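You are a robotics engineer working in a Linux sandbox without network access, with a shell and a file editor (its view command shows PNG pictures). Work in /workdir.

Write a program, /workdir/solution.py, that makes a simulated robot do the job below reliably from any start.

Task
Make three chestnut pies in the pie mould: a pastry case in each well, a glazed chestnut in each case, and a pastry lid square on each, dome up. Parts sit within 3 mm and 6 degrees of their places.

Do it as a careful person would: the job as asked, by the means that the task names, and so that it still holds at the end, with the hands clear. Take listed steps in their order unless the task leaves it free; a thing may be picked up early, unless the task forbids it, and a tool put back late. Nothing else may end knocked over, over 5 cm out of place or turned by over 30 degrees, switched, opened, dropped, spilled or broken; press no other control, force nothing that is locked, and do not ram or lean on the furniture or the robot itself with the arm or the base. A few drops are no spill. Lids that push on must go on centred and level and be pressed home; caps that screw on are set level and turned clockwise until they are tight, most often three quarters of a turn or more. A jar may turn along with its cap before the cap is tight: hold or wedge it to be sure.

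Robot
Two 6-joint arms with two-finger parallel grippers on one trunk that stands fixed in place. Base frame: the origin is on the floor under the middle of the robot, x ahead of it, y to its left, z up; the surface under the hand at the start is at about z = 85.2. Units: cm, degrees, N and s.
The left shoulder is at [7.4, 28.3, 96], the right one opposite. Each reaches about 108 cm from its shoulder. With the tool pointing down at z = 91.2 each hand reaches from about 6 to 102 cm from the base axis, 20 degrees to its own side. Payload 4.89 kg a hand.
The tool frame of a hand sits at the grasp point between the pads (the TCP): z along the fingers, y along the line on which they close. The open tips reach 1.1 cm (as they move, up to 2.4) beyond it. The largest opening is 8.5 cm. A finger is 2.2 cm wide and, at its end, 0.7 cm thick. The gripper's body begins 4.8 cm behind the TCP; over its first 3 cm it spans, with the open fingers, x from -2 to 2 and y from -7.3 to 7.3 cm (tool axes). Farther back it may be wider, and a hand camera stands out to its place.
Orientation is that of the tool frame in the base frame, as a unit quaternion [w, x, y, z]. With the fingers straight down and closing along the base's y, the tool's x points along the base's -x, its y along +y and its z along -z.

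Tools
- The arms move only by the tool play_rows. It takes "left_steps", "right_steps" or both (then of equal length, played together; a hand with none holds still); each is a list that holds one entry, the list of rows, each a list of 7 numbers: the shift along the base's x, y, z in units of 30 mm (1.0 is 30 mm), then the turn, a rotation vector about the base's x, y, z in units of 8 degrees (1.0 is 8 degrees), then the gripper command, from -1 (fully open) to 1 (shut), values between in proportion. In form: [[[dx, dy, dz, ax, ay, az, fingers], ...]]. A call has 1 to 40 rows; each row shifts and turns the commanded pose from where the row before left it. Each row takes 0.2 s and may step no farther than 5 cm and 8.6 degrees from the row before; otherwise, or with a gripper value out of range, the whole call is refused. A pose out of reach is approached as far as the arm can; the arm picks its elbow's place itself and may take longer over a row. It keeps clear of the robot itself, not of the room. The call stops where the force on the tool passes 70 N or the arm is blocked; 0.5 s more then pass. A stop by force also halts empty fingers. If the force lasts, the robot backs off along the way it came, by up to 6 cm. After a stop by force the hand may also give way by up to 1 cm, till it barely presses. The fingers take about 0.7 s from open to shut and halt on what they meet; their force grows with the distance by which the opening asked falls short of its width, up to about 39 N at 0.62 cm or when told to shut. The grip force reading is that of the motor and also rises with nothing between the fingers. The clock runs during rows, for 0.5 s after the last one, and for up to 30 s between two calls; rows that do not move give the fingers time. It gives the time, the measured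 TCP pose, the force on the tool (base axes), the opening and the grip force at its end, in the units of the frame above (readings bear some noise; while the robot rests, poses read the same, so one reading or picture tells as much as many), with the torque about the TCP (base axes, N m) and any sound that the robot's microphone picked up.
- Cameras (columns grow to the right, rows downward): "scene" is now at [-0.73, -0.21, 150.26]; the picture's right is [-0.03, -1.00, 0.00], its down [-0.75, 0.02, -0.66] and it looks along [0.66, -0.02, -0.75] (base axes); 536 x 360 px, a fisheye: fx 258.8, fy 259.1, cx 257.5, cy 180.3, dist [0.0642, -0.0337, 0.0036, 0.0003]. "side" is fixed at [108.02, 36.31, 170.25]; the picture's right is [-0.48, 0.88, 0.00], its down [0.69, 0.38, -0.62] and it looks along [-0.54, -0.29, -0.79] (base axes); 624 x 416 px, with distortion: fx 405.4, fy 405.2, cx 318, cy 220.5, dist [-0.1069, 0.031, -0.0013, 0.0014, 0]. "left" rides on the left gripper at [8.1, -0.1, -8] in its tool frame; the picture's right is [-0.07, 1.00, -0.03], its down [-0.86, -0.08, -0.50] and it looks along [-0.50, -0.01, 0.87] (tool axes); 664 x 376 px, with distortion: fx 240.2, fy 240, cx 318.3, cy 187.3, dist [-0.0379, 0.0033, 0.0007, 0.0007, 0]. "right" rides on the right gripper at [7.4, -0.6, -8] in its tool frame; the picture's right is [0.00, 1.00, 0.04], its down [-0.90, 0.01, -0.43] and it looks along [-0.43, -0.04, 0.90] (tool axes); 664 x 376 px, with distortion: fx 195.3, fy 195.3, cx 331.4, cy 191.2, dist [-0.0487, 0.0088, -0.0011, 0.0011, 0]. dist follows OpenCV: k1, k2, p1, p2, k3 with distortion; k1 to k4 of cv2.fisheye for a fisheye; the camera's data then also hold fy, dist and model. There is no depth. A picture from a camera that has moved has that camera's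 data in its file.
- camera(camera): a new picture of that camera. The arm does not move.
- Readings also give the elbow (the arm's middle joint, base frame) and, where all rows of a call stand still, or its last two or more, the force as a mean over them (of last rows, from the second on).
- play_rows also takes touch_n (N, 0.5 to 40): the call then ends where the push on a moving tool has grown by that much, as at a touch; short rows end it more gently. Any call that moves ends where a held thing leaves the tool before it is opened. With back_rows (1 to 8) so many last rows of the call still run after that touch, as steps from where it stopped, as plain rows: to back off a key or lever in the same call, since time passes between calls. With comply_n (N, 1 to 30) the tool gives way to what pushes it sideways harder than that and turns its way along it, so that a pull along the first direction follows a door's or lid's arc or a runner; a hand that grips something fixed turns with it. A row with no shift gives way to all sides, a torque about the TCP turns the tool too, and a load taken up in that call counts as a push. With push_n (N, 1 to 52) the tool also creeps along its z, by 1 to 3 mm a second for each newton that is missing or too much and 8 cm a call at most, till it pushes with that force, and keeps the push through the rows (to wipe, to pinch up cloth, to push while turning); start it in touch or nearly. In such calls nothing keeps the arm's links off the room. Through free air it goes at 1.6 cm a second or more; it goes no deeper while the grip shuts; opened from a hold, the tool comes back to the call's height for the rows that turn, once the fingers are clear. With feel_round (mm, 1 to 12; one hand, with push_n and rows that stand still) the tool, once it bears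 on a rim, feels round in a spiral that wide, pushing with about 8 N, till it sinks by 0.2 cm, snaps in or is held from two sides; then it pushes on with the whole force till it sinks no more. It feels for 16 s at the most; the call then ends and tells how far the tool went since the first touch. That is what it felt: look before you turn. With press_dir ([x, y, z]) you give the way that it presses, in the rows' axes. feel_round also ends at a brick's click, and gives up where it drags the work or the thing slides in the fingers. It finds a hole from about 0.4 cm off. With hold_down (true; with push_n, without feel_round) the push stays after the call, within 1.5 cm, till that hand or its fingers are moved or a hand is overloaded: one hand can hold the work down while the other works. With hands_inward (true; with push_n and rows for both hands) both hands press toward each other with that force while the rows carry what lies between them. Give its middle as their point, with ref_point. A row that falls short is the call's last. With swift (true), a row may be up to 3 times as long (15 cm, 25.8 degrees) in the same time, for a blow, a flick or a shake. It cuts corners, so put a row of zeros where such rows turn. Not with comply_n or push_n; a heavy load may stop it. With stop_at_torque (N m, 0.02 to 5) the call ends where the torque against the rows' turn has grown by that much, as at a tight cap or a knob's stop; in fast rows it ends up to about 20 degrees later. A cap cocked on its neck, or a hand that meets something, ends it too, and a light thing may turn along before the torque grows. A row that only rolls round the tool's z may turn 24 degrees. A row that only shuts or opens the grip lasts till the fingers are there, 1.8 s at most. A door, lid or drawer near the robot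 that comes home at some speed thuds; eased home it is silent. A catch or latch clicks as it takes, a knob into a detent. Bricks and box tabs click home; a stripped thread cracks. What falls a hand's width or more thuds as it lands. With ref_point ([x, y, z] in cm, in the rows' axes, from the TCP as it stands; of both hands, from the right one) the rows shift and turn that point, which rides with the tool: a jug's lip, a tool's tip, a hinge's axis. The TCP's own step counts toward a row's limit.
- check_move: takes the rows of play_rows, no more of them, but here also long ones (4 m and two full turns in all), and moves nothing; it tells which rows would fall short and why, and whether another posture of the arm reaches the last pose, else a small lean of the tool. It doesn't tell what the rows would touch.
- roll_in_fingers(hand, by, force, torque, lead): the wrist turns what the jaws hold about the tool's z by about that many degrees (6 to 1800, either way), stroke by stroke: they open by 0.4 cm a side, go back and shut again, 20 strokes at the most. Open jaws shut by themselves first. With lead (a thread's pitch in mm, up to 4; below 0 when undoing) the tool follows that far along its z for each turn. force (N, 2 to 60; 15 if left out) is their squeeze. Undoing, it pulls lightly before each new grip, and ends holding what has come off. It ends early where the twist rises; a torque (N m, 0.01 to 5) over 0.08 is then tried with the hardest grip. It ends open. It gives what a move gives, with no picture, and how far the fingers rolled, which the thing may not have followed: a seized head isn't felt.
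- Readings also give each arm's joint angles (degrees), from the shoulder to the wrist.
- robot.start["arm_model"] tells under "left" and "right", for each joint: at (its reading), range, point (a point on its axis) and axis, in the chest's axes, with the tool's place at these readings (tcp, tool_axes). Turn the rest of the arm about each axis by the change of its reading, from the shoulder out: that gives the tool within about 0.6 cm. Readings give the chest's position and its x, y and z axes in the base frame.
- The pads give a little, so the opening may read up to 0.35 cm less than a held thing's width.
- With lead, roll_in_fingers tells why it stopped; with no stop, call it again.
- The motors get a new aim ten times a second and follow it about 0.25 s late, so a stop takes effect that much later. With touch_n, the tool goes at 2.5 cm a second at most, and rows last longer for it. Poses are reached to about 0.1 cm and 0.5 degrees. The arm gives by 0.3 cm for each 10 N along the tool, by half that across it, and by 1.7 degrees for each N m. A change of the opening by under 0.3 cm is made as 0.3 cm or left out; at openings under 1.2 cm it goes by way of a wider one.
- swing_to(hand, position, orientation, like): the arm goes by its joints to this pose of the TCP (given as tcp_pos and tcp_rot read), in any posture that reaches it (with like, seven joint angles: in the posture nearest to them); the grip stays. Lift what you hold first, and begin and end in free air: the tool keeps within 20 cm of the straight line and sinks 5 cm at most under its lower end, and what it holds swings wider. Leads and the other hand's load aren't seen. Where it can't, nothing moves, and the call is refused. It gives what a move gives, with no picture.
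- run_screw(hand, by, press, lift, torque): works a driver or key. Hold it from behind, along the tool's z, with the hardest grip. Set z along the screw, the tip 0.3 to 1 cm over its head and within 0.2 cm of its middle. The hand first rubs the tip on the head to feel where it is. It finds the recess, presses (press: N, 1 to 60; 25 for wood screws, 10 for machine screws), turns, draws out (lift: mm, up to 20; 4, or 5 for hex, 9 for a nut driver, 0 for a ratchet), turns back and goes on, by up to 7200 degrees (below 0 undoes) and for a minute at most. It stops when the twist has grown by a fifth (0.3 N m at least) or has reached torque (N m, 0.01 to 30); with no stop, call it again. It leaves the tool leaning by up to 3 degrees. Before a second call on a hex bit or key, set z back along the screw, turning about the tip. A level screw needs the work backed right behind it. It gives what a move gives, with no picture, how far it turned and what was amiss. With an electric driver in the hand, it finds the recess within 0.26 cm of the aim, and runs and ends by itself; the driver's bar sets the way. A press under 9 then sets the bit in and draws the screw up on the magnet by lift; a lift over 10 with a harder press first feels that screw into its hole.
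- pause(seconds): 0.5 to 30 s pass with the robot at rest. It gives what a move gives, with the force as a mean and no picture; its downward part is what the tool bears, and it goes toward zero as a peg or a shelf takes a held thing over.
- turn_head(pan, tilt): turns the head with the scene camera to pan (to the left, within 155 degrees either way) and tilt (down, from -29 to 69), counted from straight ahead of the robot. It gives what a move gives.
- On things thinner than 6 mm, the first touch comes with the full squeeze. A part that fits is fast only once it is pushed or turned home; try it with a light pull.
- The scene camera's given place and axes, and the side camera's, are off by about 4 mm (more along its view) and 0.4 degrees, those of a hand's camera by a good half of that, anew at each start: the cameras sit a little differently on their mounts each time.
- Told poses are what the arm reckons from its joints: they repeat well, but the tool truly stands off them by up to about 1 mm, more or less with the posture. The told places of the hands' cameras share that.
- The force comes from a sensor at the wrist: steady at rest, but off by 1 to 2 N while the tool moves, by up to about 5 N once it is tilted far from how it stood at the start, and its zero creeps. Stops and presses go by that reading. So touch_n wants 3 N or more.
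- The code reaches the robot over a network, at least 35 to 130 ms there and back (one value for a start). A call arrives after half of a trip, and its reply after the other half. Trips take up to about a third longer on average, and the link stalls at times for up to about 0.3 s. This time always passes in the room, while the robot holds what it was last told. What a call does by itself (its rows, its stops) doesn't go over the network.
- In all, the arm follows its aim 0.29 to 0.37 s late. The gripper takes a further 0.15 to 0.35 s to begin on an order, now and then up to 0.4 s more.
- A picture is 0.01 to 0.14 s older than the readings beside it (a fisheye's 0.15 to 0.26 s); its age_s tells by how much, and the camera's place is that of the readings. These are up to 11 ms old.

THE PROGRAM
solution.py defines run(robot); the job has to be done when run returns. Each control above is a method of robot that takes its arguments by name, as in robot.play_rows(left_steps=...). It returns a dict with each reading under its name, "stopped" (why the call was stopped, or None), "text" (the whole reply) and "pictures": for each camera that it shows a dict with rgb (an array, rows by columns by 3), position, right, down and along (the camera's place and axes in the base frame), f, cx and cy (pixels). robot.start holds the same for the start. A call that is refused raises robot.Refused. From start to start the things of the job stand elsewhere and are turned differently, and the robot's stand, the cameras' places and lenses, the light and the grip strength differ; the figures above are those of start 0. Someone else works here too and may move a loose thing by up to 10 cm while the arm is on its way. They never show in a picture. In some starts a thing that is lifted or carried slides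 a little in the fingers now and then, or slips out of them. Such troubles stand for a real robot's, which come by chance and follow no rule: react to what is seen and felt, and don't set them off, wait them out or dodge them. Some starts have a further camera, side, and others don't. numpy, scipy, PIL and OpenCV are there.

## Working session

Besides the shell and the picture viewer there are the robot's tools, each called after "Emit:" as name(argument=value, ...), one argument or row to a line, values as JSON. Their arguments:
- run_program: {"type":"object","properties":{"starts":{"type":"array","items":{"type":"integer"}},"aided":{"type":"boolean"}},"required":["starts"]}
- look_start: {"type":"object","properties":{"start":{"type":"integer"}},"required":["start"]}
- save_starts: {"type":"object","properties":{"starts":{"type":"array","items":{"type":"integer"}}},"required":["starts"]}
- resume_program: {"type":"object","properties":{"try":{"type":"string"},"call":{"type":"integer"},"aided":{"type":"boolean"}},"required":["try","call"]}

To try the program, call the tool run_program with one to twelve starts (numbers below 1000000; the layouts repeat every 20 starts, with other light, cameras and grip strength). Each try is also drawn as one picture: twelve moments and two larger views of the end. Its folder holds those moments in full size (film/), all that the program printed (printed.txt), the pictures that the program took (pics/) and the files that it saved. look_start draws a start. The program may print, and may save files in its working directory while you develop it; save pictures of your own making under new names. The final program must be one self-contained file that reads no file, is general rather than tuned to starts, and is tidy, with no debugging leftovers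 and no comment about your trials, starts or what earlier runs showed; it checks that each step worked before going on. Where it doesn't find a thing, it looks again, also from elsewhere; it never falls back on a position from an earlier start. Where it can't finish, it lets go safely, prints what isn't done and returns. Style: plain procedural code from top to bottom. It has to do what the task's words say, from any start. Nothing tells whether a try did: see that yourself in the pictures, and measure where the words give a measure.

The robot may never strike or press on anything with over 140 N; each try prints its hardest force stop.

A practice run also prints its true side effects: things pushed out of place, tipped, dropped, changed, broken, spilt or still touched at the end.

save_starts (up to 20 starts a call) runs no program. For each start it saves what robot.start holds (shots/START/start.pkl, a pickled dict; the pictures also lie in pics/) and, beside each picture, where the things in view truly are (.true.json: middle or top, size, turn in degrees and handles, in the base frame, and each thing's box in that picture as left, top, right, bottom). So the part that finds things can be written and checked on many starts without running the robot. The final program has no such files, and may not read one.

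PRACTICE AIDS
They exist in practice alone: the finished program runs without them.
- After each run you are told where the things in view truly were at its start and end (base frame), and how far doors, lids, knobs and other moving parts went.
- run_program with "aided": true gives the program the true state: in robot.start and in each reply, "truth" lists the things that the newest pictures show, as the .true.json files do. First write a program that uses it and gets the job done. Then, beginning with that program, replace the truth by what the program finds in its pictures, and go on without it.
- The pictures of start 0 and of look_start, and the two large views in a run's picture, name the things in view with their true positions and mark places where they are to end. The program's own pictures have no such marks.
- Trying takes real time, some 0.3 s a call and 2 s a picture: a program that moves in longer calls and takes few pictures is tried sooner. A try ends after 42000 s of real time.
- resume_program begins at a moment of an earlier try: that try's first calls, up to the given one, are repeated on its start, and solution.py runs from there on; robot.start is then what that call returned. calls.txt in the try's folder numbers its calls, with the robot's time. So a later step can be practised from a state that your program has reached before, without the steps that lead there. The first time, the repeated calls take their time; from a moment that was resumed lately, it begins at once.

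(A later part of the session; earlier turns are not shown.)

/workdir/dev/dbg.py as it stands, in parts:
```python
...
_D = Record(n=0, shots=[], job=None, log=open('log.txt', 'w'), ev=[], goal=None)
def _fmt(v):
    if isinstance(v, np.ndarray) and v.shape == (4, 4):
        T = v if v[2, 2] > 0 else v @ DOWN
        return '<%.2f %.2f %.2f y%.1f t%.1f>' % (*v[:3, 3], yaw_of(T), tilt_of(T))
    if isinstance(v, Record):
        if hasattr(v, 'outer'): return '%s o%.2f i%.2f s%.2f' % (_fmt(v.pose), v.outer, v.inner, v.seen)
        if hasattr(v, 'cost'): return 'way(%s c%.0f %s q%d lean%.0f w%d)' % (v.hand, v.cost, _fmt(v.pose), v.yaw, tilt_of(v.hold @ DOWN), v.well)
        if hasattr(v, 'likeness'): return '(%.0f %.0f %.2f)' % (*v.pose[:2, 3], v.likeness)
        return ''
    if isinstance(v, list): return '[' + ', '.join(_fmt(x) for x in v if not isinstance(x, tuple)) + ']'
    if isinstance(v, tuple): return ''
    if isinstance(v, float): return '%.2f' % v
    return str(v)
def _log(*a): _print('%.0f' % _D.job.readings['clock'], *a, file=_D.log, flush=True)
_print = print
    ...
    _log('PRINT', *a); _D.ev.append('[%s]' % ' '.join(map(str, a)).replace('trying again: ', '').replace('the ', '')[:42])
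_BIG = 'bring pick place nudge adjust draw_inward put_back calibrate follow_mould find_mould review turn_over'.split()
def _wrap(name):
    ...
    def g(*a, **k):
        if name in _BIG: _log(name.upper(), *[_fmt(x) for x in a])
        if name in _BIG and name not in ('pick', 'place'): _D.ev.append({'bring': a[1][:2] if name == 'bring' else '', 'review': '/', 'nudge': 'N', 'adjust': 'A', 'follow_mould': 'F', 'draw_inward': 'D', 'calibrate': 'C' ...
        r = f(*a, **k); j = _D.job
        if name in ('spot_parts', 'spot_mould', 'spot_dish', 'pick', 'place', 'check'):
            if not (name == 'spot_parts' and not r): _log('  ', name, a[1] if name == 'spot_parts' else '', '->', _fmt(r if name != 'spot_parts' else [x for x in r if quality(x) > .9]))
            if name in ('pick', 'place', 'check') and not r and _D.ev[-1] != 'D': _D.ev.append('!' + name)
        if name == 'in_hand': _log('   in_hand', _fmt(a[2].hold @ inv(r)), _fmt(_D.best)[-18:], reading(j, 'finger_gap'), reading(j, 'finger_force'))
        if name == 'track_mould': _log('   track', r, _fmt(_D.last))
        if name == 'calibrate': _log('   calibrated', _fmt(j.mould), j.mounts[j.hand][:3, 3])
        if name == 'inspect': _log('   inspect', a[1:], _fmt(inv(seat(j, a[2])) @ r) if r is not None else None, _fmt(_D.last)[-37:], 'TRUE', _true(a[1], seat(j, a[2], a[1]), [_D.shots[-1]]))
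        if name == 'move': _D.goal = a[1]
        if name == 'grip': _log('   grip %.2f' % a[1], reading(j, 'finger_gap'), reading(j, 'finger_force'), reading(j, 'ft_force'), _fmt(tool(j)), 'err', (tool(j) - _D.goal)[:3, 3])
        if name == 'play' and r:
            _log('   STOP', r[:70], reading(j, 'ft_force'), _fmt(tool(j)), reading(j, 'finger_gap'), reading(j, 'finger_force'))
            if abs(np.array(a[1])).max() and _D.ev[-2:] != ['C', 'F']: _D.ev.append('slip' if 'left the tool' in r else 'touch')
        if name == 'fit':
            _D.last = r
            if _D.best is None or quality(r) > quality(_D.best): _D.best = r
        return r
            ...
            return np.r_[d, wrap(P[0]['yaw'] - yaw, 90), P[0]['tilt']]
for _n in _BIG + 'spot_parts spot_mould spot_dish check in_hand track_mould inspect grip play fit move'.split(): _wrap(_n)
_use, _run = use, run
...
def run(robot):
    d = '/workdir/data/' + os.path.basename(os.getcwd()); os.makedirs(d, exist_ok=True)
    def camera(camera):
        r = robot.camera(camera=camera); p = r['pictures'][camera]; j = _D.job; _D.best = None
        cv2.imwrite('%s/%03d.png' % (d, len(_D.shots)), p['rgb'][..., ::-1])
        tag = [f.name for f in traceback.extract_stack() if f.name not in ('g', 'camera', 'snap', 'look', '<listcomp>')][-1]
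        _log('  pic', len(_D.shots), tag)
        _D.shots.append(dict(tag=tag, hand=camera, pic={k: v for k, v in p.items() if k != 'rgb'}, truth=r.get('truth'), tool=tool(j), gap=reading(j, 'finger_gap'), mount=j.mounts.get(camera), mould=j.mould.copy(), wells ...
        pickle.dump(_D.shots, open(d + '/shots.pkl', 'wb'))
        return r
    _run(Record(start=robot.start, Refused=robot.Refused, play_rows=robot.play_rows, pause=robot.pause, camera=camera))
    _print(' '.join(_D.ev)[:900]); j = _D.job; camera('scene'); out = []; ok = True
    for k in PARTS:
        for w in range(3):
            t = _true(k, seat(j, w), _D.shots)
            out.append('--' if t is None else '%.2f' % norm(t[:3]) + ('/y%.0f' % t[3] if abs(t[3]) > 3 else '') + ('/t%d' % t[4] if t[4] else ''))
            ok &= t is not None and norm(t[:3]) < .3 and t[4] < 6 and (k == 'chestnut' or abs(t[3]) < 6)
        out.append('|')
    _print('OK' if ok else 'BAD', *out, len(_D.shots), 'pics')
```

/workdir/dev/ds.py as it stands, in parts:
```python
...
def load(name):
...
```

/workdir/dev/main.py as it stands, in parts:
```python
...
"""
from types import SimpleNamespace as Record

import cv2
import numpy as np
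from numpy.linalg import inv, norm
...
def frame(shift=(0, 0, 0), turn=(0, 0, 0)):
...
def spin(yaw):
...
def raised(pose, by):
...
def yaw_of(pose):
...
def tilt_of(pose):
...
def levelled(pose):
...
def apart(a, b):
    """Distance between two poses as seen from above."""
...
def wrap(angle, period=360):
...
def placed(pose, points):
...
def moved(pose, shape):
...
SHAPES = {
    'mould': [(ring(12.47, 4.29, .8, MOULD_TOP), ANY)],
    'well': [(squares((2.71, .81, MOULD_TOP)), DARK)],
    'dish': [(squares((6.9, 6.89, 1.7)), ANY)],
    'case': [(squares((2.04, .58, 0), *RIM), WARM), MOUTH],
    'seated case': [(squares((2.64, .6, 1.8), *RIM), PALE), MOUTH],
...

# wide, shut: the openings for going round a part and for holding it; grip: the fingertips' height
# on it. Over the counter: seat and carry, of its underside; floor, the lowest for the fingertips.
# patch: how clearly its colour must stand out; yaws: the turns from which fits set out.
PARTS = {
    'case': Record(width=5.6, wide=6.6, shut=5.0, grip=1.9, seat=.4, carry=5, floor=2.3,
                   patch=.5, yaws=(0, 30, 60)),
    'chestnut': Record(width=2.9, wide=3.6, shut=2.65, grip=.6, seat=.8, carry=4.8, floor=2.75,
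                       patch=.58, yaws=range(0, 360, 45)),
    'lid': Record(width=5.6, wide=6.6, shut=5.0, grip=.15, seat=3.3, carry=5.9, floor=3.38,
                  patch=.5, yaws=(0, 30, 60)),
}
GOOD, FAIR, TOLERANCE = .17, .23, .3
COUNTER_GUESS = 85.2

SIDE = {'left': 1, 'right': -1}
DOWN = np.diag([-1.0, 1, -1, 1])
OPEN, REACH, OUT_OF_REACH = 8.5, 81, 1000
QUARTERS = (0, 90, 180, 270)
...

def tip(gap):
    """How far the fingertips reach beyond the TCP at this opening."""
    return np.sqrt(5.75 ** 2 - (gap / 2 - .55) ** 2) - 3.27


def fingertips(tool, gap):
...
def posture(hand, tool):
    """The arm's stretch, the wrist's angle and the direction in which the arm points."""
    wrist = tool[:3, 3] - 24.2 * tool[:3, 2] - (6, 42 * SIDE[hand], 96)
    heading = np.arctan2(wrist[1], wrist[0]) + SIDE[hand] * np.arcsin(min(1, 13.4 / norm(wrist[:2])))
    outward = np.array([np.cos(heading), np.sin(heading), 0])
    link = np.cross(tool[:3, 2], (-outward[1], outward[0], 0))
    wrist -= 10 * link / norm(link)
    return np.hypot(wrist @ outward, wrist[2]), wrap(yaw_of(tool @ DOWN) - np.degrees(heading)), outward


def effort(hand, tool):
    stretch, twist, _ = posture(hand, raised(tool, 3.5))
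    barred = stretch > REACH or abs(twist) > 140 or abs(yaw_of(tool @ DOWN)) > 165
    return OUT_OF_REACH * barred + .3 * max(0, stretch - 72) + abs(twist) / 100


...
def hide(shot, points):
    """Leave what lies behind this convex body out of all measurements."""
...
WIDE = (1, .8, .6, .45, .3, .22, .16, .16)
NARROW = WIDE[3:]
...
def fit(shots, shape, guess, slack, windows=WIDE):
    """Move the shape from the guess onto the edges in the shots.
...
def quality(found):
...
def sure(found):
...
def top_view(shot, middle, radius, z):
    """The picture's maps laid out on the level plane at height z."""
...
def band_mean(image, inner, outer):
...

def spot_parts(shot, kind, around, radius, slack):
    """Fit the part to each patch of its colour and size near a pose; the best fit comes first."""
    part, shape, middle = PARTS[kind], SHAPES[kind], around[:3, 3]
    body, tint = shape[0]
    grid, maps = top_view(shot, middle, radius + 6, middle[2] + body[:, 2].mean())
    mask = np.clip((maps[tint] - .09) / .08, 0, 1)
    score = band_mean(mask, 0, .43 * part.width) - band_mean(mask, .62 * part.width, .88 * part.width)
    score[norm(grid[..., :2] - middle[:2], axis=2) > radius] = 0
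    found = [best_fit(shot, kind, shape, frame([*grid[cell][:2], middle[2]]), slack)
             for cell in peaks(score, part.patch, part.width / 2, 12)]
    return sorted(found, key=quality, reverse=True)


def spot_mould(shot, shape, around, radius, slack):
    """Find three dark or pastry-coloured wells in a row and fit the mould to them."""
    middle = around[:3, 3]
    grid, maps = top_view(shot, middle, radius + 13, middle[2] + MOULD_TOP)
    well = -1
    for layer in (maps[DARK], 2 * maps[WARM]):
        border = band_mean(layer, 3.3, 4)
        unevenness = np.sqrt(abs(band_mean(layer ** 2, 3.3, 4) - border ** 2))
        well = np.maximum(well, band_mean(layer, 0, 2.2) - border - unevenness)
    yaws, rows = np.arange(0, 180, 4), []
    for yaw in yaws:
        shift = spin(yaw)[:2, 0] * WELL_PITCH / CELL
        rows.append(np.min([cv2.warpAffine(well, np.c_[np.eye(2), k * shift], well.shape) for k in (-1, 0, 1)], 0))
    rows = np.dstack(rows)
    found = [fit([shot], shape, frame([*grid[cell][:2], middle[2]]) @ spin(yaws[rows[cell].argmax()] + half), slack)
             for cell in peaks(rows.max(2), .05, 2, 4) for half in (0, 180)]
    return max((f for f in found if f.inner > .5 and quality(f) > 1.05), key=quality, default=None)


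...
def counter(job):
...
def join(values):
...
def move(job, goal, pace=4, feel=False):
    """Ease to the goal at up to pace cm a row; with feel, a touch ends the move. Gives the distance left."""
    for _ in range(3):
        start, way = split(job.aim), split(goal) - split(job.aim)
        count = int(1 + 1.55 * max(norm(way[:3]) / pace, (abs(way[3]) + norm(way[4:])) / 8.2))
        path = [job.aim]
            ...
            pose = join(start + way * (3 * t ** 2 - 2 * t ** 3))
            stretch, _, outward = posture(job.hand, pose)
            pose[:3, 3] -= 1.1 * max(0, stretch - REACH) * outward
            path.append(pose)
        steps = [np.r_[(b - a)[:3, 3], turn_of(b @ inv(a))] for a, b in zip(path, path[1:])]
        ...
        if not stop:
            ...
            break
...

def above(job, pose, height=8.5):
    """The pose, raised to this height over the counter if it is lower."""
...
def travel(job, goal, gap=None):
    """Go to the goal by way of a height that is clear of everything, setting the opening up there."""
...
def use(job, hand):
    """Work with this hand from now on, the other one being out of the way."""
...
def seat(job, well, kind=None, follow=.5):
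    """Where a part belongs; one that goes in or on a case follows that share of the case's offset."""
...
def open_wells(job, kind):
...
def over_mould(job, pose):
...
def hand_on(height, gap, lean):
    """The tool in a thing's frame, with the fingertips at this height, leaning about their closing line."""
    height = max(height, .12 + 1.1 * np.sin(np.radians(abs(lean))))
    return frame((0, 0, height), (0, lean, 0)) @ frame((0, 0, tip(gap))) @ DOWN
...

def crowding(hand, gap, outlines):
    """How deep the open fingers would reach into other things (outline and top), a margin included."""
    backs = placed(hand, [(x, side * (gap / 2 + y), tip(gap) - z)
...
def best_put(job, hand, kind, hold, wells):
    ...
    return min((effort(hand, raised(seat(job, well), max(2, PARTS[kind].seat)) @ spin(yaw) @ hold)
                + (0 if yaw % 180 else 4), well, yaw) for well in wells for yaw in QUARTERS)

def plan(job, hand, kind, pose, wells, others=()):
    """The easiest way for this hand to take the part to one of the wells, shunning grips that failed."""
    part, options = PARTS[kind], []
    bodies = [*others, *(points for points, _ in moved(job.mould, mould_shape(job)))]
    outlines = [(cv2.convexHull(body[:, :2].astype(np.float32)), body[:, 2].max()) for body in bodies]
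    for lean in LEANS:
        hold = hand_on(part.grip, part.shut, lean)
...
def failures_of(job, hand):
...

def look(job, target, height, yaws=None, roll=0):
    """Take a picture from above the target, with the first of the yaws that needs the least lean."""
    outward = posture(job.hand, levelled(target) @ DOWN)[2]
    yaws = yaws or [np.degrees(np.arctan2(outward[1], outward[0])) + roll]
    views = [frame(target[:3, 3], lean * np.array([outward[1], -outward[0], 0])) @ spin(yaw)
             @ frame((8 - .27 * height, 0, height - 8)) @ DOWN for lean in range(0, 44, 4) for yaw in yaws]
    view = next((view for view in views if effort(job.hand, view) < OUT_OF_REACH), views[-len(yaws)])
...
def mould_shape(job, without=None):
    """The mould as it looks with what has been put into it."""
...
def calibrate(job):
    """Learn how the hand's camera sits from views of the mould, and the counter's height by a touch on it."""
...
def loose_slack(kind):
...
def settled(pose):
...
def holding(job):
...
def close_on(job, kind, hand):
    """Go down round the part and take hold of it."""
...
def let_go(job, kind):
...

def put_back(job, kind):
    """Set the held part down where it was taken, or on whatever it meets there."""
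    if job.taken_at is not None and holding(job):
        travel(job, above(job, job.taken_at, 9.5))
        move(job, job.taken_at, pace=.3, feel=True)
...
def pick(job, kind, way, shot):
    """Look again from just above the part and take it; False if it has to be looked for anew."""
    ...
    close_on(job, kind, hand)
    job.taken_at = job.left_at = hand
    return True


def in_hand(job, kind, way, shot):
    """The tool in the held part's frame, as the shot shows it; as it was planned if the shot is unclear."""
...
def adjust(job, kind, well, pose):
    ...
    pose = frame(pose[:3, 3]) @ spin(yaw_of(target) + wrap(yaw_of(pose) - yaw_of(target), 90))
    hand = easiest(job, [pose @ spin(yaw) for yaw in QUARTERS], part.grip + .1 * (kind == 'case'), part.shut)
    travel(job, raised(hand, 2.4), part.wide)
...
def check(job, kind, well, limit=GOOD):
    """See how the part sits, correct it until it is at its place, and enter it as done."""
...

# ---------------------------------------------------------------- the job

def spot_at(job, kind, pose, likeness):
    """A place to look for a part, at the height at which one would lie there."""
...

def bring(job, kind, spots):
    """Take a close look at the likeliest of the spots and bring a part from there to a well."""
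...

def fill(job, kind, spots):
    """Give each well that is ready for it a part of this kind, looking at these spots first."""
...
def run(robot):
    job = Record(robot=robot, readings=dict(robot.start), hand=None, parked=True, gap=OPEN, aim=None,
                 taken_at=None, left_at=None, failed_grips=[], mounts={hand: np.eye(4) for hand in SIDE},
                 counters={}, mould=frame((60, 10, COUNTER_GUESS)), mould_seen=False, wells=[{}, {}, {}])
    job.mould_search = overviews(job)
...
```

View /workdir/v/all.png

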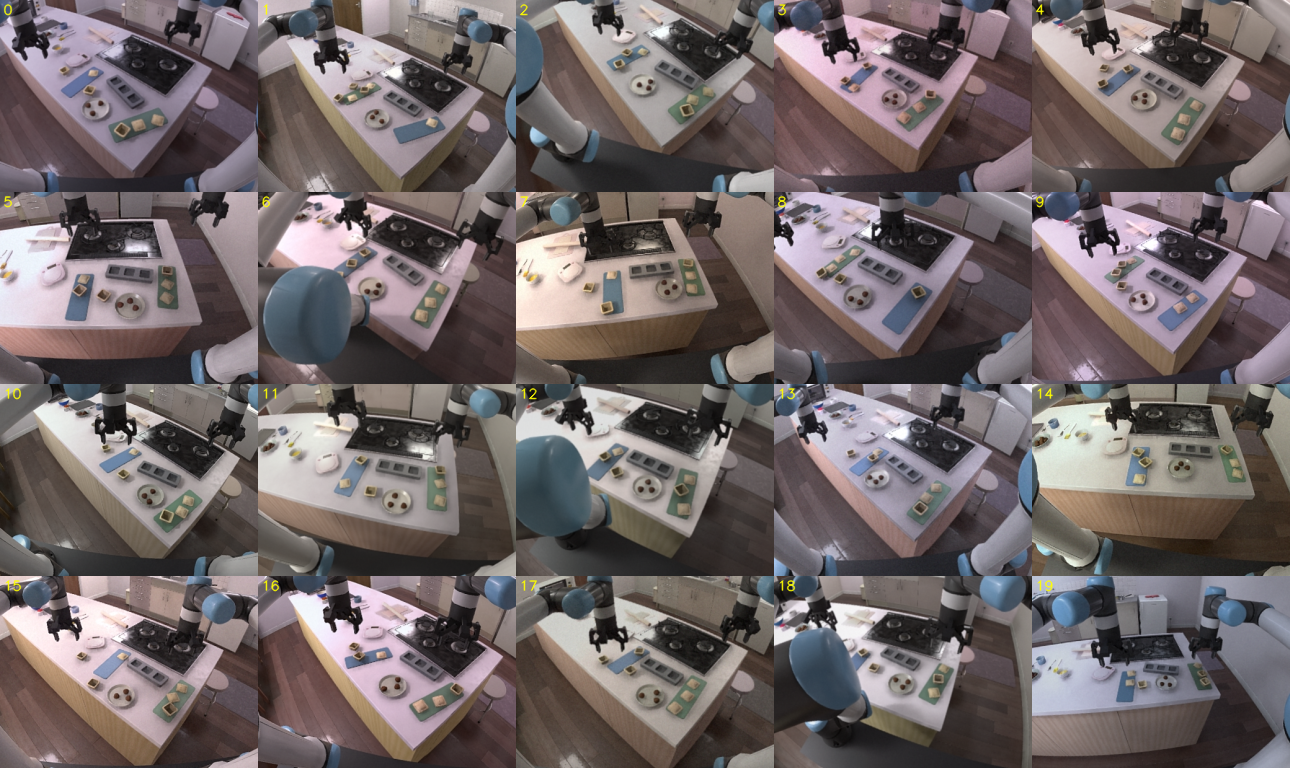

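```bash
cd /workdir/dev; cp main.py main_v3.py; python - <<'E'
s=open('main.py').read()
def rep(a,b):
    global s
    assert s.count(a)==1,(s.count(a),a)
    s=s.replace(a,b)
rep("""# wide, shut: the openings for going round a part and for holding it; grip: the fingertips' height
# on it. Over the counter: seat and carry, of its underside; floor, the lowest for the fingertips.
# patch: how clearly its colour must stand out; yaws: the turns from which fits set out.
""","""# wide, shut: the openings for going round a part and for holding it.
# Heights on the part: waist, where it is widest; grip, of the fingertips.
# Heights over the counter: seat and carry, of its underside; floor, the lowest for the fingertips.
# patch: how clearly its colour must stand out; yaws: the turns from which fits set out.
""")
rep("shut=5.0, grip=1.9,","shut=5.0, waist=2.6, grip=1.9,")
rep("shut=2.65, grip=.6,","shut=2.65, waist=.8, grip=.6,")
rep("shut=5.0, grip=.15,","shut=5.0, waist=.32, grip=.02,")
rep("height = max(height, .12 + 1.1 * np.sin","height = max(height, 1.1 * np.sin")
rep("part.grip + .1 * (kind == 'case')","part.grip + .12")
rep("import cv2\n","import cv2\n")
rep("from types import","from itertools import product\nfrom types import")
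rep('''    """The arm's stretch, the wrist's angle and the direction in which the arm points."""''','''    """The arm's stretch, the wrist's twist and height, and the direction in which the arm points."""''')
rep("""    return np.hypot(wrist @ outward, wrist[2]), wrap(yaw_of(tool @ DOWN) - np.degrees(heading)), outward
""","""    return Record(stretch=np.hypot(wrist @ outward, wrist[2]), height=wrist[2], outward=outward,
                  twist=abs(wrap(yaw_of(tool @ DOWN) - np.degrees(heading))))
""")
rep("""    stretch, twist, _ = posture(hand, raised(tool, 3.5))
    barred = stretch > REACH or abs(twist) > 140 or abs(yaw_of(tool @ DOWN)) > 165
    return OUT_OF_REACH * barred + .3 * max(0, stretch - 72) + abs(twist) / 100
""","""    arm = posture(hand, raised(tool, 3.5))
    barred = arm.stretch > REACH or arm.twist > 140 or arm.height < 6 or abs(yaw_of(tool @ DOWN)) > 165
    return OUT_OF_REACH * barred + .3 * max(0, arm.stretch - 72, 22 - arm.stretch) + arm.twist / 100
""")
rep("""            stretch, _, outward = posture(job.hand, pose)
            pose[:3, 3] -= 1.1 * max(0, stretch - REACH) * outward
""","""            arm = posture(job.hand, pose)
            pose[:3, 3] -= 1.1 * max(0, arm.stretch - REACH) * arm.outward
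""")
rep("levelled(target) @ DOWN)[2]","levelled(target) @ DOWN).outward")
rep('''def spot_parts(shot, kind, around, radius, slack):
    """Fit the part to each patch of its colour and size near a pose; the best fit comes first."""
    part, shape, middle = PARTS[kind], SHAPES[kind], around[:3, 3]
    body, tint = shape[0]
    grid, maps = top_view(shot, middle, radius + 6, middle[2] + body[:, 2].mean())
    mask = np.clip((maps[tint] - .09) / .08, 0, 1)
    score = band_mean(mask, 0, .43 * part.width) - band_mean(mask, .62 * part.width, .88 * part.width)
    score[norm(grid[..., :2] - middle[:2], axis=2) > radius] = 0
''','''def patches(shot, kind, around, radius, z):
    """A level grid near a pose, and how clearly each cell is amid a patch of the part's colour and size."""
    grid, maps = top_view(shot, around[:2, 3], radius + 6, z)
    mask, width = np.clip((maps[SHAPES[kind][0][1]] - .09) / .08, 0, 1), PARTS[kind].width
    score = band_mean(mask, 0, .43 * width) - band_mean(mask, .62 * width, .88 * width)
    return grid, score * (norm(grid[..., :2] - around[:2, 3], axis=2) < radius)


def spot_parts(shot, kind, around, radius, slack):
    """Fit the part, right side up, to each of its patches near a pose; the best fit comes first."""
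    part, shape, middle = PARTS[kind], SHAPES[kind], around[:3, 3]
    grid, score = patches(shot, kind, around, radius, middle[2] + body_of(kind)[:, 2].mean())
''')
rep('''def spot_mould(''','''def spot_stray(shots, kind, around, radius, known):
    """The middle of a patch that the shots agree on and that none of the known bodies accounts for."""
    shots = [Record(**{**vars(shot), 'free': shot.free.copy()}) for shot in shots]
    for shot, body in product(shots, known):
        hide(shot, body + .08 * (body - body.mean(0)))
    best, middle = .25, None
    for rise in np.arange(.5, 5, .5):
        grids, scores = zip(*(patches(shot, kind, around, radius, around[2, 3] + rise) for shot in shots))
        score = np.mean(scores, 0)
        if score.max() > best:
            best, middle = score.max(), frame(grids[0].reshape(-1, 3)[score.argmax()])
    return middle


def spot_mould(''')
rep('''def tip(gap):''','''def body_of(kind, pose=np.eye(4)):
    return placed(pose, SHAPES[kind][0][0])


def tip(gap):''')
rep('''def crowding(hand, gap, outlines):''','''def in_mould(job):
    return [body_of(kind, job.mould @ pose) for content in job.wells for kind, pose in content.items()]


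def obstacles(job, others):
    """The outlines and tops of these bodies, of the mould and of what is in it."""
    return [(cv2.convexHull(body[:, :2].astype(np.float32)), body[:, 2].max())
            for body in [*others, body_of('mould', job.mould), *in_mould(job)]]


def crowding(hand, gap, outlines):''')
rep("other things (outline and top), a margin","the obstacles, a margin")
rep("""    part, options = PARTS[kind], []
    bodies = [*others, *(points for points, _ in moved(job.mould, mould_shape(job)))]
    outlines = [(cv2.convexHull(body[:, :2].astype(np.float32)), body[:, 2].max()) for body in bodies]
""","""    part, outlines, options = PARTS[kind], obstacles(job, others), []
    wells = sorted(wells, key=lambda well: -apart(seat(job, well), pose))
""")
rep("""                + (0 if yaw % 180 else 4), well, yaw) for well in wells for yaw in QUARTERS)""",
"""                + (0 if yaw % 180 else 4) + .4 * rank, well, yaw)
               for rank, well in enumerate(wells) for yaw in QUARTERS)""")
rep("def look(job, target, height, yaws=None, roll=0):","def look(job, target, height, yaws=None, roll=0, slant=.27):")
rep("8 - .27 * height","8 - slant * height")
rep('''# ---------------------------------------------------------------- the job
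''','''# ---------------------------------------------------------------- setting fallen parts upright

def survey(job, kind, around, known):
    """Measure from three sides how a part lies, whichever way up; None if there is no such part."""
    shots = [look(job, around, 17, roll=roll, slant=.75) for roll in (0, -100, 100)]
    middle = spot_stray(shots, kind, raised(around, counter(job) - around[2, 3]), .7 * PARTS[kind].width, known)
    if middle is None:
        return None
    centre = frame((0, 0, body_of(kind)[:, 2].max() / 2))
    shape, slack = moved(inv(centre), SHAPES[kind]), (1, 1, 1, 25, 25, 25)
    guesses = [middle @ spin(side) @ frame(turn=(0, tilt, 0)) @ spin(yaw) for side in range(0, 360, 60)
               for tilt in range(15, 180, 30) for yaw in PARTS[kind].yaws[::2]]
    rough = sorted((fit(shots, shape, guess, slack, WIDE[:5]) for guess in guesses), key=quality)
    found = max((fit(shots, shape, f.pose, slack, NARROW) for f in rough[-12:]), key=quality)
    return found.pose @ inv(centre) if found.outer > .45 and quality(found) > 1.1 else None


def plan_lift(job, kind, pose, others):
    """The grip on a fallen part that lets the wrist turn it farthest toward upright.

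    angle is the fingers' lean against the part, bite how far they reach past its waist.
    """
    part, outlines, options = PARTS[kind], obstacles(job, others), []
    ground = max(counter(job), body_of(kind, pose)[:, 2].min())
    yaws = range(0, 360, 30) if kind == 'chestnut' else QUARTERS
    for yaw, angle, bite in product(yaws, range(-180, 180, 5), (.7, .45, .2, 0, -.3, -.6)):
        take = pose @ spin(yaw) @ frame((0, 0, part.waist), (0, angle, 0)) @ raised(DOWN, tip(part.shut) - bite)
        firm = bite >= .2 - .9 * abs(np.sin(np.radians(angle))) * (kind != 'chestnut')
        if not firm or tilt_of(take @ DOWN) > 46 or take[2, 0] < -.38:
            continue
        lean = np.clip(angle, -20, 60)
        cost = effort(job.hand, take) + .1 * abs(angle - lean) + .03 * (tilt_of(take @ DOWN) + abs(lean)) - 2 * bite
        cost += 10 * abs(take[2, 1]) + 25 * crowding(take, part.wide, outlines) + 15 * failures_of(job, take)
        cost += 60 * max(0, ground + .05 - fingertips(take, part.shut)[:, 2].min())
        options.append(Record(cost=cost, take=take, yaw=yaw, lean=lean, tilt=lean - angle, bite=bite))
    return min(options, key=lambda option: option.cost)


def rolling(kind, lift, place):
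    """Tool poses that set the part down and roll it over its edge, turning it between the pads."""
    part, hands = PARTS[kind], []
    tilts = np.linspace(lift.tilt, np.clip(lift.tilt, -25, 25), 1 + int(abs(lift.tilt) / 15))
    body = body_of(kind, spin(-lift.yaw)) - (0, 0, part.waist)
    heights = np.array([-placed(frame(turn=(0, tilt, 0)), body)[:, 2].min() for tilt in tilts])
    run = np.cumsum(heights * np.radians(np.diff(tilts, prepend=tilts[0])))
    press = np.linspace(.2, .5, len(tilts)) * (abs(lift.tilt) > 60)
    for x, z in zip(run - .6 * run[-1], heights - press):
        hand = place @ frame((x, 0, z), (0, lift.lean, 0)) @ raised(DOWN, tip(part.shut) - lift.bite)
        hands.append(raised(hand, max(0, place[2, 3] + .15 - fingertips(hand, part.shut)[:, 2].min())))
    return hands


def set_upright(job, kind, pose, others):
    """Lift a fallen part and lay it right side up on a place from which a pastry was taken."""
    lift, bodies = plan_lift(job, kind, pose, others), np.vstack([*others, body_of('mould', job.mould)])
    cost, hands = OUT_OF_REACH, None
    for place, yaw in product(job.cleared, range(0, 360, 15)):
        way = rolling(kind, lift, place @ spin(yaw))
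        room = min(norm((bodies - at[:3, 3])[:, :2], axis=1).min() for at in (place, way[0] @ frame((0, 0, -6))))
        price = effort(job.hand, way[0]) + effort(job.hand, raised(way[-1], 4)) + max(0, 8 - room) + apart(place, pose) / 30
        if price + lift.cost < cost:
            cost, hands = price + lift.cost, way
    if hands is None:
        raise RuntimeError(f'a fallen {kind} is out of reach')
    travel(job, above(job, lift.take @ frame((0, 0, -5))), PARTS[kind].wide)
    close_on(job, kind, lift.take)
    job.taken_at = lift.take
    move(job, above(job, lift.take, 11), pace=1)
    move(job, above(job, hands[0], 10.5), pace=2.5)
    if holding(job):
        job.taken_at = job.left_at = hands[0]
        move(job, raised(hands[0], 1), pace=.5, feel=True)
        for hand in hands:
            move(job, hand, pace=.3, feel=True)
        let_go(job, kind)
    job.taken_at = None


# ---------------------------------------------------------------- the job
''')
a=s.index("def bring(job"); b=s.index("def fill(job")
s=s[:a]+'''def go_to_spot(job, kind, spots):
    """Take the likeliest of the spots off the list and get the hand ready that suits it best."""
    best = max(spot.likeness for spot in spots)
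    _, index, hand = min((plan(job, hand, kind, spot.pose, open_wells(job, kind)).cost + 5 * (hand != job.hand)
                          + 5 * (hand not in job.counters), index, hand)
                         for index, spot in enumerate(spots) if spot.likeness > best - .15 for hand in SIDE)
    use(job, hand)
    if hand not in job.counters:
        calibrate(job)
    job.mould[2, 3] = counter(job)
    return spots.pop(index)


def loose_parts(job, kind, shot, around):
    """Name and pose of the upright parts in the shot that have yet to go into the mould."""
    near = [(name, settled(found.pose)) for name in list(PARTS)[list(PARTS).index(kind):]
            for found in spot_parts(shot, name, around, 14, loose_slack(name))
            if sure(found) and tilt_of(found.pose) < UPRIGHT]
    done = [job.mould @ content[kind] for content in job.wells if kind in content]
    return [(name, pose) for name, pose in near if all(norm((pose - other)[:3, 3]) > 1.2 for other in done)]


def bring(job, kind, spots):
    """Take a close look at one of the spots; set a fallen part there upright, or bring one to a well."""
    spot, wells = go_to_spot(job, kind, spots), open_wells(job, kind)
    shot = look(job, spot.pose, 21)
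    near, ways = loose_parts(job, kind, shot, spot.pose), []
    for name, pose in near:
        if name == kind:
            others = [body_of(what, other) for what, other in near if apart(other, pose) > 2]
            under = [well for well in wells if apart(pose, seat(job, well)) < 2]
            ways.append(plan(job, job.hand, kind, pose, under or wells, others))
    way = min(ways, key=lambda way: way.cost + .3 * apart(way.pose, spot.pose) - 100 * over_mould(job, way.pose),
              default=None)
    spots[:] = [other for other in spots if all(apart(other.pose, seen.pose) > 2.5 for seen in ways)]
    spots += [spot_at(job, kind, seen.pose, 1) for seen in ways if seen is not way]
    if (way is None or job.slipped == kind) and rescue(job, kind, shot, spot.pose, near, way):
        spots += [spot_at(job, kind, way.pose, 1)] if way else []
    elif way:
        job.left_at = way.pose
        done = apart(way.pose, seat(job, way.well)) < .9 and check(job, kind, way.well)
        if not done and way.cost < OUT_OF_REACH:
            done = pick(job, kind, way, shot) and place(job, kind, way) and check(job, kind, way.well)
        if done:
            job.left_at = None


def rescue(job, kind, shot, around, near, way):
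    """Set a fallen part in the shot upright; False if there is none. A chestnut looks alike from all sides."""
    suspect = way.pose if way and kind == 'chestnut' else None
    known = [body_of(name, pose) for name, pose in near if pose is not suspect] + in_mould(job)
    if suspect is None:
        suspect = spot_stray([shot], kind, raised(around, counter(job) - around[2, 3]), 14, known)
    pose = None if suspect is None else survey(job, kind, suspect, known)
    if pose is None or (kind == 'chestnut' and tilt_of(pose) < UPRIGHT):
        return False
    job.left_at = pose
    set_upright(job, kind, pose, known)
    return True


'''+s[b:]
rep("GOOD, FAIR, TOLERANCE = .17, .23, .3\n","GOOD, FAIR, TOLERANCE, UPRIGHT = .17, .23, .3, 25\n")
rep("""    job.taken_at = job.left_at = hand
    return True
""","""    job.taken_at = job.left_at = hand
    if kind != 'chestnut' and tilt_of(found.pose) < 3 and not over_mould(job, found.pose):
        job.cleared.append(levelled(found.pose))
    return True
""")
rep("""    put_back(job, kind)
    return False
""","""    put_back(job, kind)
    job.slipped = kind
    return False
""")
rep("taken_at=None, left_at=None, failed_grips=[], mounts={hand: np.eye(4) for hand in SIDE},\n                 counters={}, mould=","taken_at=None, left_at=None, slipped=None, failed_grips=[], cleared=[],\n                 mounts={hand: np.eye(4) for hand in SIDE}, counters={},\n                 mould=")
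open('main.py','w').write(s)
E
python -c "import main"; grep -n "" ../runs/027_start306/calls.txt | awk 'NR>355 && NR<385' | cut -c1-90; grep -h "tilt\| t[1-3][0-9]\.[0-9]> q" ../runs/0*/log.txt | grep PICK | cut -c1-100 | head
```

```text
356:356 581.0 s play_rows
357:357 581.1 s camera
358:358 584.1 s play_rows
359:359 584.2 s camera
360:360 587.6 s play_rows
361:361 587.7 s camera
362:362 593.4 s play_rows
363:363 593.5 s camera
364:364 600.8 s play_rows
365:365 600.9 s camera
366:366 603.3 s play_rows
367:367 603.4 s camera
368:368 609.8 s play_rows
369:369 609.8 s camera
370:370 613.8 s play_rows
371:371 613.8 s camera
372:372 619.3 s play_rows
373:373 619.4 s camera
374:374 624.1 s play_rows
375:375 624.2 s camera
376:376 625.8 s play_rows
377:377 631.9 s play_rows
378:378 635.2 s play_rows
379:379 635.3 s camera
380:380 637.2 s play_rows
381:381 640.5 s play_rows
382:382 643.6 s play_rows
383:383 643.7 s camera
384:384 648.9 s play_rows
138 PICK  case way(left c2 <58.90 -17.32 86.45 y60.2 t18.5> q180 lean0 w0) 
```

```bash
cd /workdir/dev; awk '$2>514 && $2<523' ../runs/027_start306/calls.txt; awk '$2>576 && $2<585' ../runs/027_start310/calls.txt; awk '$2>321 && $2<328' ../runs/027_start312/calls.txt
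python - <<'E'
s=open('dbg.py').read()
s=s.replace("review turn_over'","review survey set_upright'")
s=s.replace("        if hasattr(v, 'cost'): return 'way","        if hasattr(v, 'bite'): return 'lift(c%.0f %s q%d lean%d tilt%d bite%.1f)' % (v.cost, _fmt(v.take), v.yaw, v.lean, v.tilt, v.bite)\n        if hasattr(v, 'cost'): return 'way")
s=s.replace("    if isinstance(v, list): return '['","    if isinstance(v, np.ndarray) and v.ndim == 2: return 'B'\n    if isinstance(v, list): return '['")
s=s.replace("        if name == 'track_mould'","""        if name == 'plan_lift': _log('   plan_lift', _fmt(r)); _D.ev.append('(c%.0f l%d r%d)' % (r.cost, r.lean, r.tilt))
        if name == 'spot_stray': _log('   stray', _fmt(r))
        if name == 'survey':
            at = a[2] if r is None else r @ frame((0, 0, body_of(a[1])[:, 2].max() / 2))
            T = [t for s in _D.shots[-3:] for t in s['truth'] or [] if t['name'].endswith(a[1])]; t = min(T, key=lambda t: norm(t['centre'] - at[:3, 3]), default=None)
            text = '(%s%s)' % ('none' if r is None else 't%.0f' % tilt_of(r), '' if t is None else ' true t%d d%.1f' % (t['tilt'], norm(t['centre'] - at[:3, 3])))
            _log('   survey', at[:3, 3], text); _D.ev.append(text); _D.shots[-1]['survey'] = a[1:]
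        if name == 'track_mould'""")
s=s.replace("'spot_parts spot_mould spot_dish check","'plan_lift spot_stray spot_parts spot_mould spot_dish check")
s=s.replace("wells=[dict(w) for w in j.wells]))","wells=[dict(w) for w in j.wells], clock=j.readings['clock'], state=dict(mounts=dict(j.mounts), counters=dict(j.counters), cleared=list(j.cleared))))")
s=s.replace("_print(' '.join(_D.ev)[:900])","_print(' '.join(_D.ev)[:1200])")
open('dbg.py','w').write(s)
open('res.py','w').write('''

# ---- resuming
import re
_use2, _fill2, _review2 = use, fill, review
def use(job, hand):
    if job.hand is None:
        name, kind, index, xy = RESUME; S = pickle.load(open('/workdir/data/%s/shots.pkl' % name, 'rb'))[:index + 1]; s = S[-1]
        job.mould, job.wells, job.mould_seen, job.slipped = s['mould'], s['wells'], True, kind
        if 'state' in s: vars(job).update(s['state'])
        else:
            for q in S:
                if q['tag'] == 'pick': job.mounts[q['hand']], job.counters[q['hand']] = q['mount'], q['mould'][2, 3]
            job.cleared = [frame([float(v) for v in m]) for m in re.findall(r'PICK  case way\\(\\w+ c\\d+ <(\\S+) (\\S+) (\\S+) y\\S+ t0.0', open('/workdir/runs/%s/log.txt' % name).read())[:3]]
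        _use2(job, s['hand']); _D.first = True
    elif not _D.first: _use2(job, hand)
def fill(job, kind, spots):
    if _D.first and kind != RESUME[1]: return
    if _D.first: spots = [spot_at(job, kind, frame((*RESUME[3], 0)), 2)]; _D.first = False
    _fill2(job, kind, spots)
def review(job, kind): return [] if _D.first else _review2(job, kind)
''')
open('mkres.sh','w').write('cd /workdir; (cat dev/main.py dev/dbg.py dev/res.py $2; echo "RESUME = $1") > solution.py; python -c "import ast;ast.parse(open(\'solution.py\').read())"\n')
E
sh mkres.sh "'027_start306','lid',65,(52,35)"
```

```text
320 514.5 s play_rows
321 515.4 s play_rows
322 516.3 s play_rows
323 517.2 s play_rows
324 518.1 s play_rows
325 519.6 s play_rows
326 519.7 s camera
357 576.4 s play_rows
358 577.2 s play_rows
359 578.1 s play_rows
360 579.0 s play_rows
361 579.8 s play_rows
362 581.5 s play_rows
363 581.6 s camera
364 583.1 s play_rows
218 321.6 s play_rows
219 322.4 s play_rows
220 323.2 s play_rows
221 324.1 s play_rows
222 325.6 s play_rows
223 325.6 s camera
```

Emit:
resume_program(
  try="027_start306",
  call=324,
  aided=true,
)

```text
start 306: the program ran to its end; ended at 629 s after 60 calls; force stops 0; side effects: none; picture: runs/028_start306/film.png
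truly, at the start (base frame, cm): pie mould middle [53.5, 31.3, 85.3], turned -99.0 degrees; pastry case middle [26.5, 54.9, 86.0], turned 121.0 degrees; glazed chestnut middle [35.8, 34.8, 85.8], turned -73.0 degrees; pastry lid middle [34.0, 8.6, 85.7], turned 21.0 degrees; pastry case middle [37.9, 55.5, 86.3], turned 123.0 degrees; glazed chestnut middle [29.2, 37.1, 85.8], turned 15.0 degrees; pastry lid middle [42.8, 8.3, 85.7], turned 119.0 degrees; pastry case middle [49.2, 55.5, 86.3], turned -102.0 degrees; glazed chestnut middle [31.5, 33.0, 85.8], turned -97.0 degrees; pastry lid middle [53.8, 7.4, 85.7], turned 2.0 degrees; green board middle [44.0, 8.0, 84.5], turned 91.0 degrees; blue board middle [42.7, 56.8, 84.5], turned 85.0 degrees; shallow chestnut dish middle [32.3, 36.9, 85.0], turned 97.0 degrees; scale power button middle [57.7, 65.0, 86.0], slid to -0.0 (shut 0.0, open 0.2); kitchen scale middle [54.1, 70.5, 85.3], turned 83.0 degrees; small pan support middle [75.7, 40.6, 86.9], turned 91.0 degrees
truly, at the end (base frame, cm): pie mould middle [53.5, 31.3, 85.3], turned -99.0 degrees; pastry case middle [53.5, 31.5, 86.1], turned 81.0 degrees; glazed chestnut middle [52.2, 23.3, 86.1], turned -96.0 degrees; pastry lid middle [54.8, 39.6, 88.4], turned 81.0 degrees; pastry case middle [52.3, 23.3, 86.1], turned 81.0 degrees; glazed chestnut middle [53.4, 31.4, 86.1], turned -90.0 degrees; pastry lid middle [53.5, 31.5, 88.4], turned 171.0 degrees; pastry case middle [54.9, 39.5, 86.1], turned 171.0 degrees; glazed chestnut middle [54.9, 39.6, 86.1], turned -78.0 degrees; pastry lid middle [52.4, 23.3, 88.4], turned -8.0 degrees; blue board middle [42.7, 56.8, 84.5], turned 85.0 degrees; kitchen scale middle [54.1, 70.5, 85.3], turned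 83.0 degrees; shallow chestnut dish middle [32.3, 36.9, 85.0], turned 97.0 degrees
truly, parts that move: scale power button slides from 0 (shut) to 2 (open) mm: -0 at the start, -0 to -0 on the way, -0 at the end; scale tare button slides from 0 (shut) to 2 (open) mm: -0 at the start, -0 to -0 on the way, -0 at the end
li SURV (t180 true t180 d0.2) SET_ (c12 l60 r-100) li /
OK 0.20 0.21 0.12 | 0.26/y21 0.15/y9 0.14 | 0.20 0.20 0.17 | 12 pics
```

View /workdir/runs/028_start306/film.png

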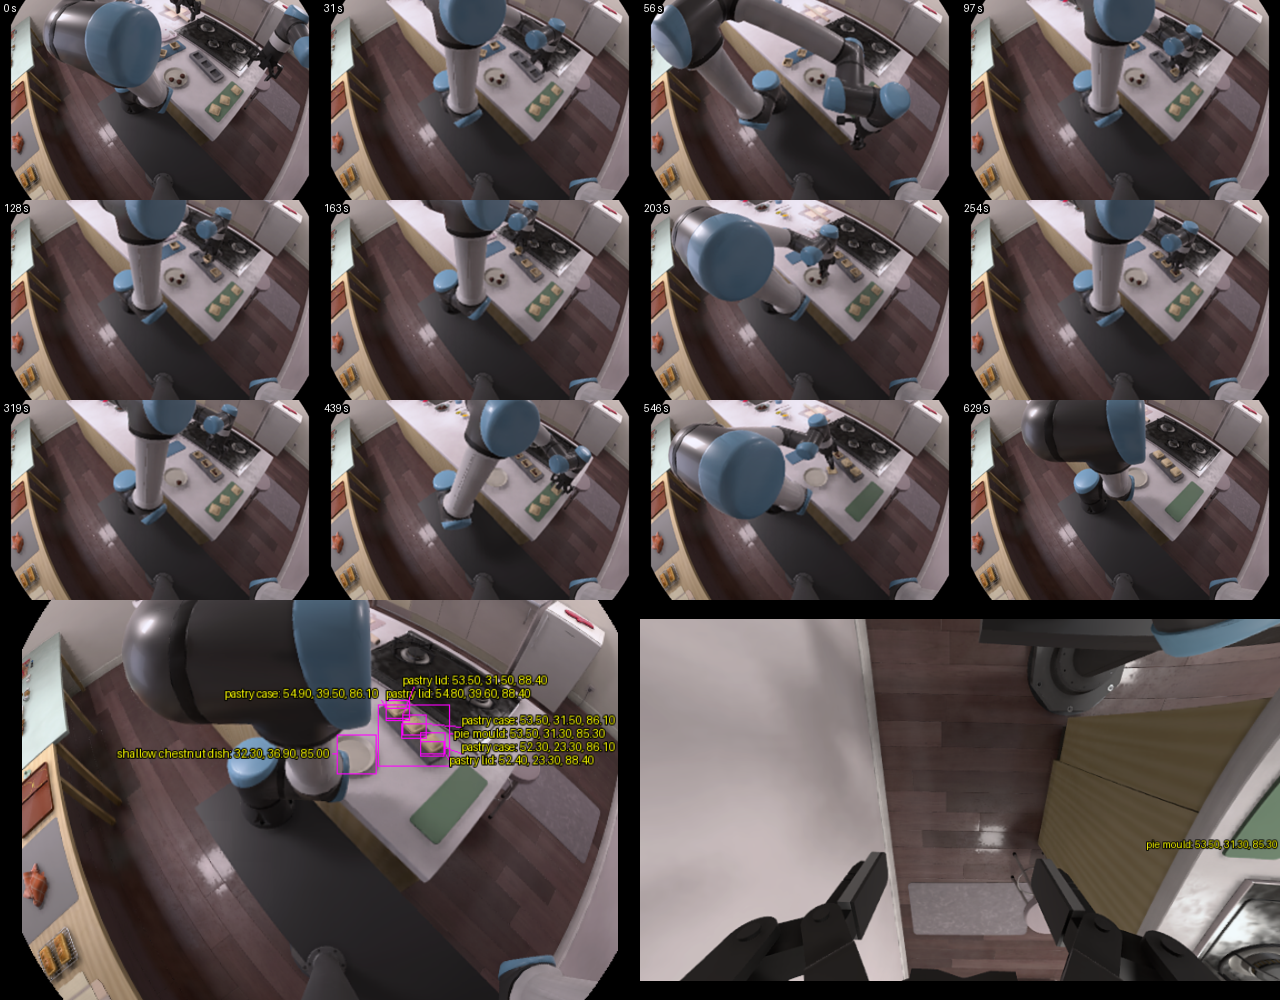

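```bash
cd /workdir; cut -c1-170 runs/028_start306/log.txt | grep -v "  pic" | head -34
```

```text
518 BRING  lid [(52 35 2.00)]
520    spot_parts lid -> [<53.38 31.59 87.83 y81.0 t0.6> o0.73 i0.94 s1.00, <52.09 23.88 88.31 y-8.4 t1.5> o0.75 i0.92 s1.00, <43.21 34.14 85.47 y57.4 t9.2> o0.85 i0.16 s
520    stray <43.50 34.00 88.16 y0.0 t0.0>
520 SURVEY  lid <43.50 34.00 88.16 y0.0 t0.0> [B, B, B, B, B, B, B, B]
536    stray <43.08 34.08 86.16 y0.0 t0.0>
536    survey [43.2  34.18 85.24] (t180 true t180 d0.2)
536 SET_UPRIGHT  lid <43.21 34.18 86.13 y58.0 t0.3> [B, B, B, B, B, B, B, B]
536    plan_lift lift(c12 <42.79 34.45 87.17 y-31.9 t19.9> q90 lean60 tilt-100 bite0.7)
548    grip 6.60 6.65 0.0 [-1.6, -1.1, -0.5] <41.34 35.33 92.70 y-32.1 t19.8> err [-0.02 -0.03  0.04]
556    grip 5.00 5.11 3.0 [-1.6, -1.0, 1.1] <42.73 34.44 87.19 y-32.1 t19.8> err [-0.06 -0.01  0.02]
583    grip 6.60 6.61 0.1 [1.5, -0.9, -0.9] <39.63 57.26 87.02 y44.7 t60.3> err [-0.02  0.02 -0.  ]
585 BRING  lid [(38 55 1.00)]
589    spot_parts lid -> [<39.55 57.26 84.90 y45.1 t1.0> o0.98 i0.93 s1.00]
589    stray None
589 PICK  lid way(left c0 <39.55 57.26 84.90 y45.1 t0.0> q0 lean0 w0) 
594    grip 6.60 6.61 0.2 [-0.1, -0.1, 0.0] <39.54 57.24 90.77 y45.2 t0.1> err [-0.01 -0.02  0.01]
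602    grip 5.00 5.08 2.9 [-0.2, 0.2, 1.4] <39.59 57.27 87.09 y45.2 t0.3> err [0.03 0.02 0.06]
602 PLACE  lid way(left c0 <39.55 57.26 84.90 y45.1 t0.0> q0 lean0 w0)
607    in_hand <-0.02 0.00 -0.12 y0.1 t0.5>  o0.52 i0.96 s0.66 5.08 3.0
607    track True <53.58 31.40 84.14 y-98.7 t0.0> o0.69 i0.89 s0.75
614    grip 6.60 6.54 0.0 [0.1, -0.2, -0.3] <54.86 39.60 89.80 y-8.7 t0.4> err [-0.02  0.06  0.06]
616    place  -> True
619    track True <53.56 31.38 84.10 y-98.6 t0.0> o0.81 i0.85 s1.00
619    inspect ('lid', 0) <-0.10 0.00 3.30 y90.0 t0.0> 9 87.59 y-8.5 t0.5> o0.99 i0.97 s1.00 TRUE [-0.2   0.05  0.   -0.41  0.  ]
619    check  -> True
619 REVIEW  lid
620    track True <53.56 31.37 84.10 y-98.6 t0.0> o0.82 i0.85 s1.00
620    inspect ('lid', 0) <-0.10 0.00 3.30 y0.1 t0.0>  87.58 y-98.5 t0.3> o0.99 i0.97 s1.00 TRUE [-0.2   0.05  0.   -0.41  0.  ]
620    check  -> True
622    track True <53.55 31.41 84.14 y-98.6 t0.0> o0.82 i0.93 s1.00
622    inspect ('lid', 1) <-0.12 -0.06 3.30 y-0.3 t0.0>  87.66 y-98.8 t0.6> o0.94 i0.97 s1.00 TRUE [-0.2  -0.03  0.   -0.35  0.  ]
622    check  -> True
624    track True <53.51 31.36 84.27 y-98.6 t0.0> o0.76 i0.91 s1.00
624    inspect ('lid', 2) <-0.09 0.06 3.30 y0.4 t0.0>  87.65 y-98.3 t0.6> o0.95 i0.97 s1.00 TRUE [-0.13  0.12  0.    0.65  0.  ]
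```

```bash
cd /workdir/dev; sed -i 's/if all(norm((pose - other)\[:3, 3\]) > 1.2 for other in done)\]/if all(apart(pose, other) > 2 for other in done)]/' main.py; sh mkres.sh "'027_start312','lid',43,(55,31)"
```

```text
(no output)
```

Emit:
resume_program(
  try="027_start312",
  call=221,
  aided=true,
)

```text
start 312: the program ran to its end; ended at 526 s after 113 calls; force stops 0; side effects: none; picture: runs/029_start312/film.png
truly, at the start (base frame, cm): pie mould middle [54.9, 26.5, 85.3], turned 85.0 degrees; pastry case middle [41.6, 38.2, 85.7], turned -126.0 degrees; glazed chestnut middle [43.4, 22.1, 85.8], turned 28.0 degrees; pastry lid middle [37.0, 1.6, 85.7], turned 113.0 degrees; pastry case middle [47.8, 49.5, 86.3], turned -22.0 degrees; glazed chestnut middle [38.2, 23.2, 85.8], turned -132.0 degrees; pastry lid middle [55.7, 46.3, 85.7], turned -130.0 degrees; pastry case middle [44.9, 5.9, 86.3], turned 142.0 degrees; glazed chestnut middle [39.8, 18.5, 85.8], turned 97.0 degrees; pastry lid middle [54.0, 4.1, 85.7], turned -168.0 degrees; green board middle [46.7, 4.7, 84.5], turned 95.0 degrees; blue board middle [48.1, 48.4, 84.5], turned 85.0 degrees; shallow chestnut dish middle [40.8, 21.3, 85.1], turned 79.0 degrees; scale power button middle [67.2, 64.0, 86.0], slid to -0.0 (shut 0.0, open 0.2)
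truly, at the end (base frame, cm): pie mould middle [54.9, 26.5, 85.3], turned 85.0 degrees; pastry case middle [54.1, 18.2, 86.1], turned 174.0 degrees; glazed chestnut middle [55.7, 34.5, 86.1], turned 87.0 degrees; pastry lid middle [55.8, 34.6, 88.4], turned 174.0 degrees; pastry case middle [55.7, 34.6, 86.1], turned -96.0 degrees; glazed chestnut middle [54.2, 18.2, 86.1], turned -84.0 degrees; pastry lid middle [54.2, 18.3, 88.4], turned 85.0 degrees; pastry case middle [54.9, 26.4, 86.1], turned 174.0 degrees; glazed chestnut middle [55.0, 26.5, 86.1], turned 87.0 degrees; pastry lid middle [55.0, 26.5, 88.4], turned 175.0 degrees; blue board middle [48.1, 48.4, 84.5], turned 85.0 degrees; kitchen scale middle [68.3, 70.5, 85.4], turned 41.0 degrees
truly, parts that move: scale power button slides from 0 (shut) to 2 (open) mm: -0 at the start, -0 to -0 on the way, -0 at the end; scale tare button slides from 0 (shut) to 2 (open) mm: -0 at the start, -0 to -0 on the way, -0 at the end
li SURV (t37 true t37 d0.1) SET_ (c0 l0 r0) li li SURV (none true t0 d12.8) li SURV (none true t0 d14.3) /
OK 0.08 0.11 0.15 | 0.17 0.11 0.17/y11 | 0.13 0.10 0.09 | 27 pics
```

```bash
cd /workdir/dev; sh mkres.sh "'027_start310','lid',67,(63,-14)"
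```

```text
(no output)
```

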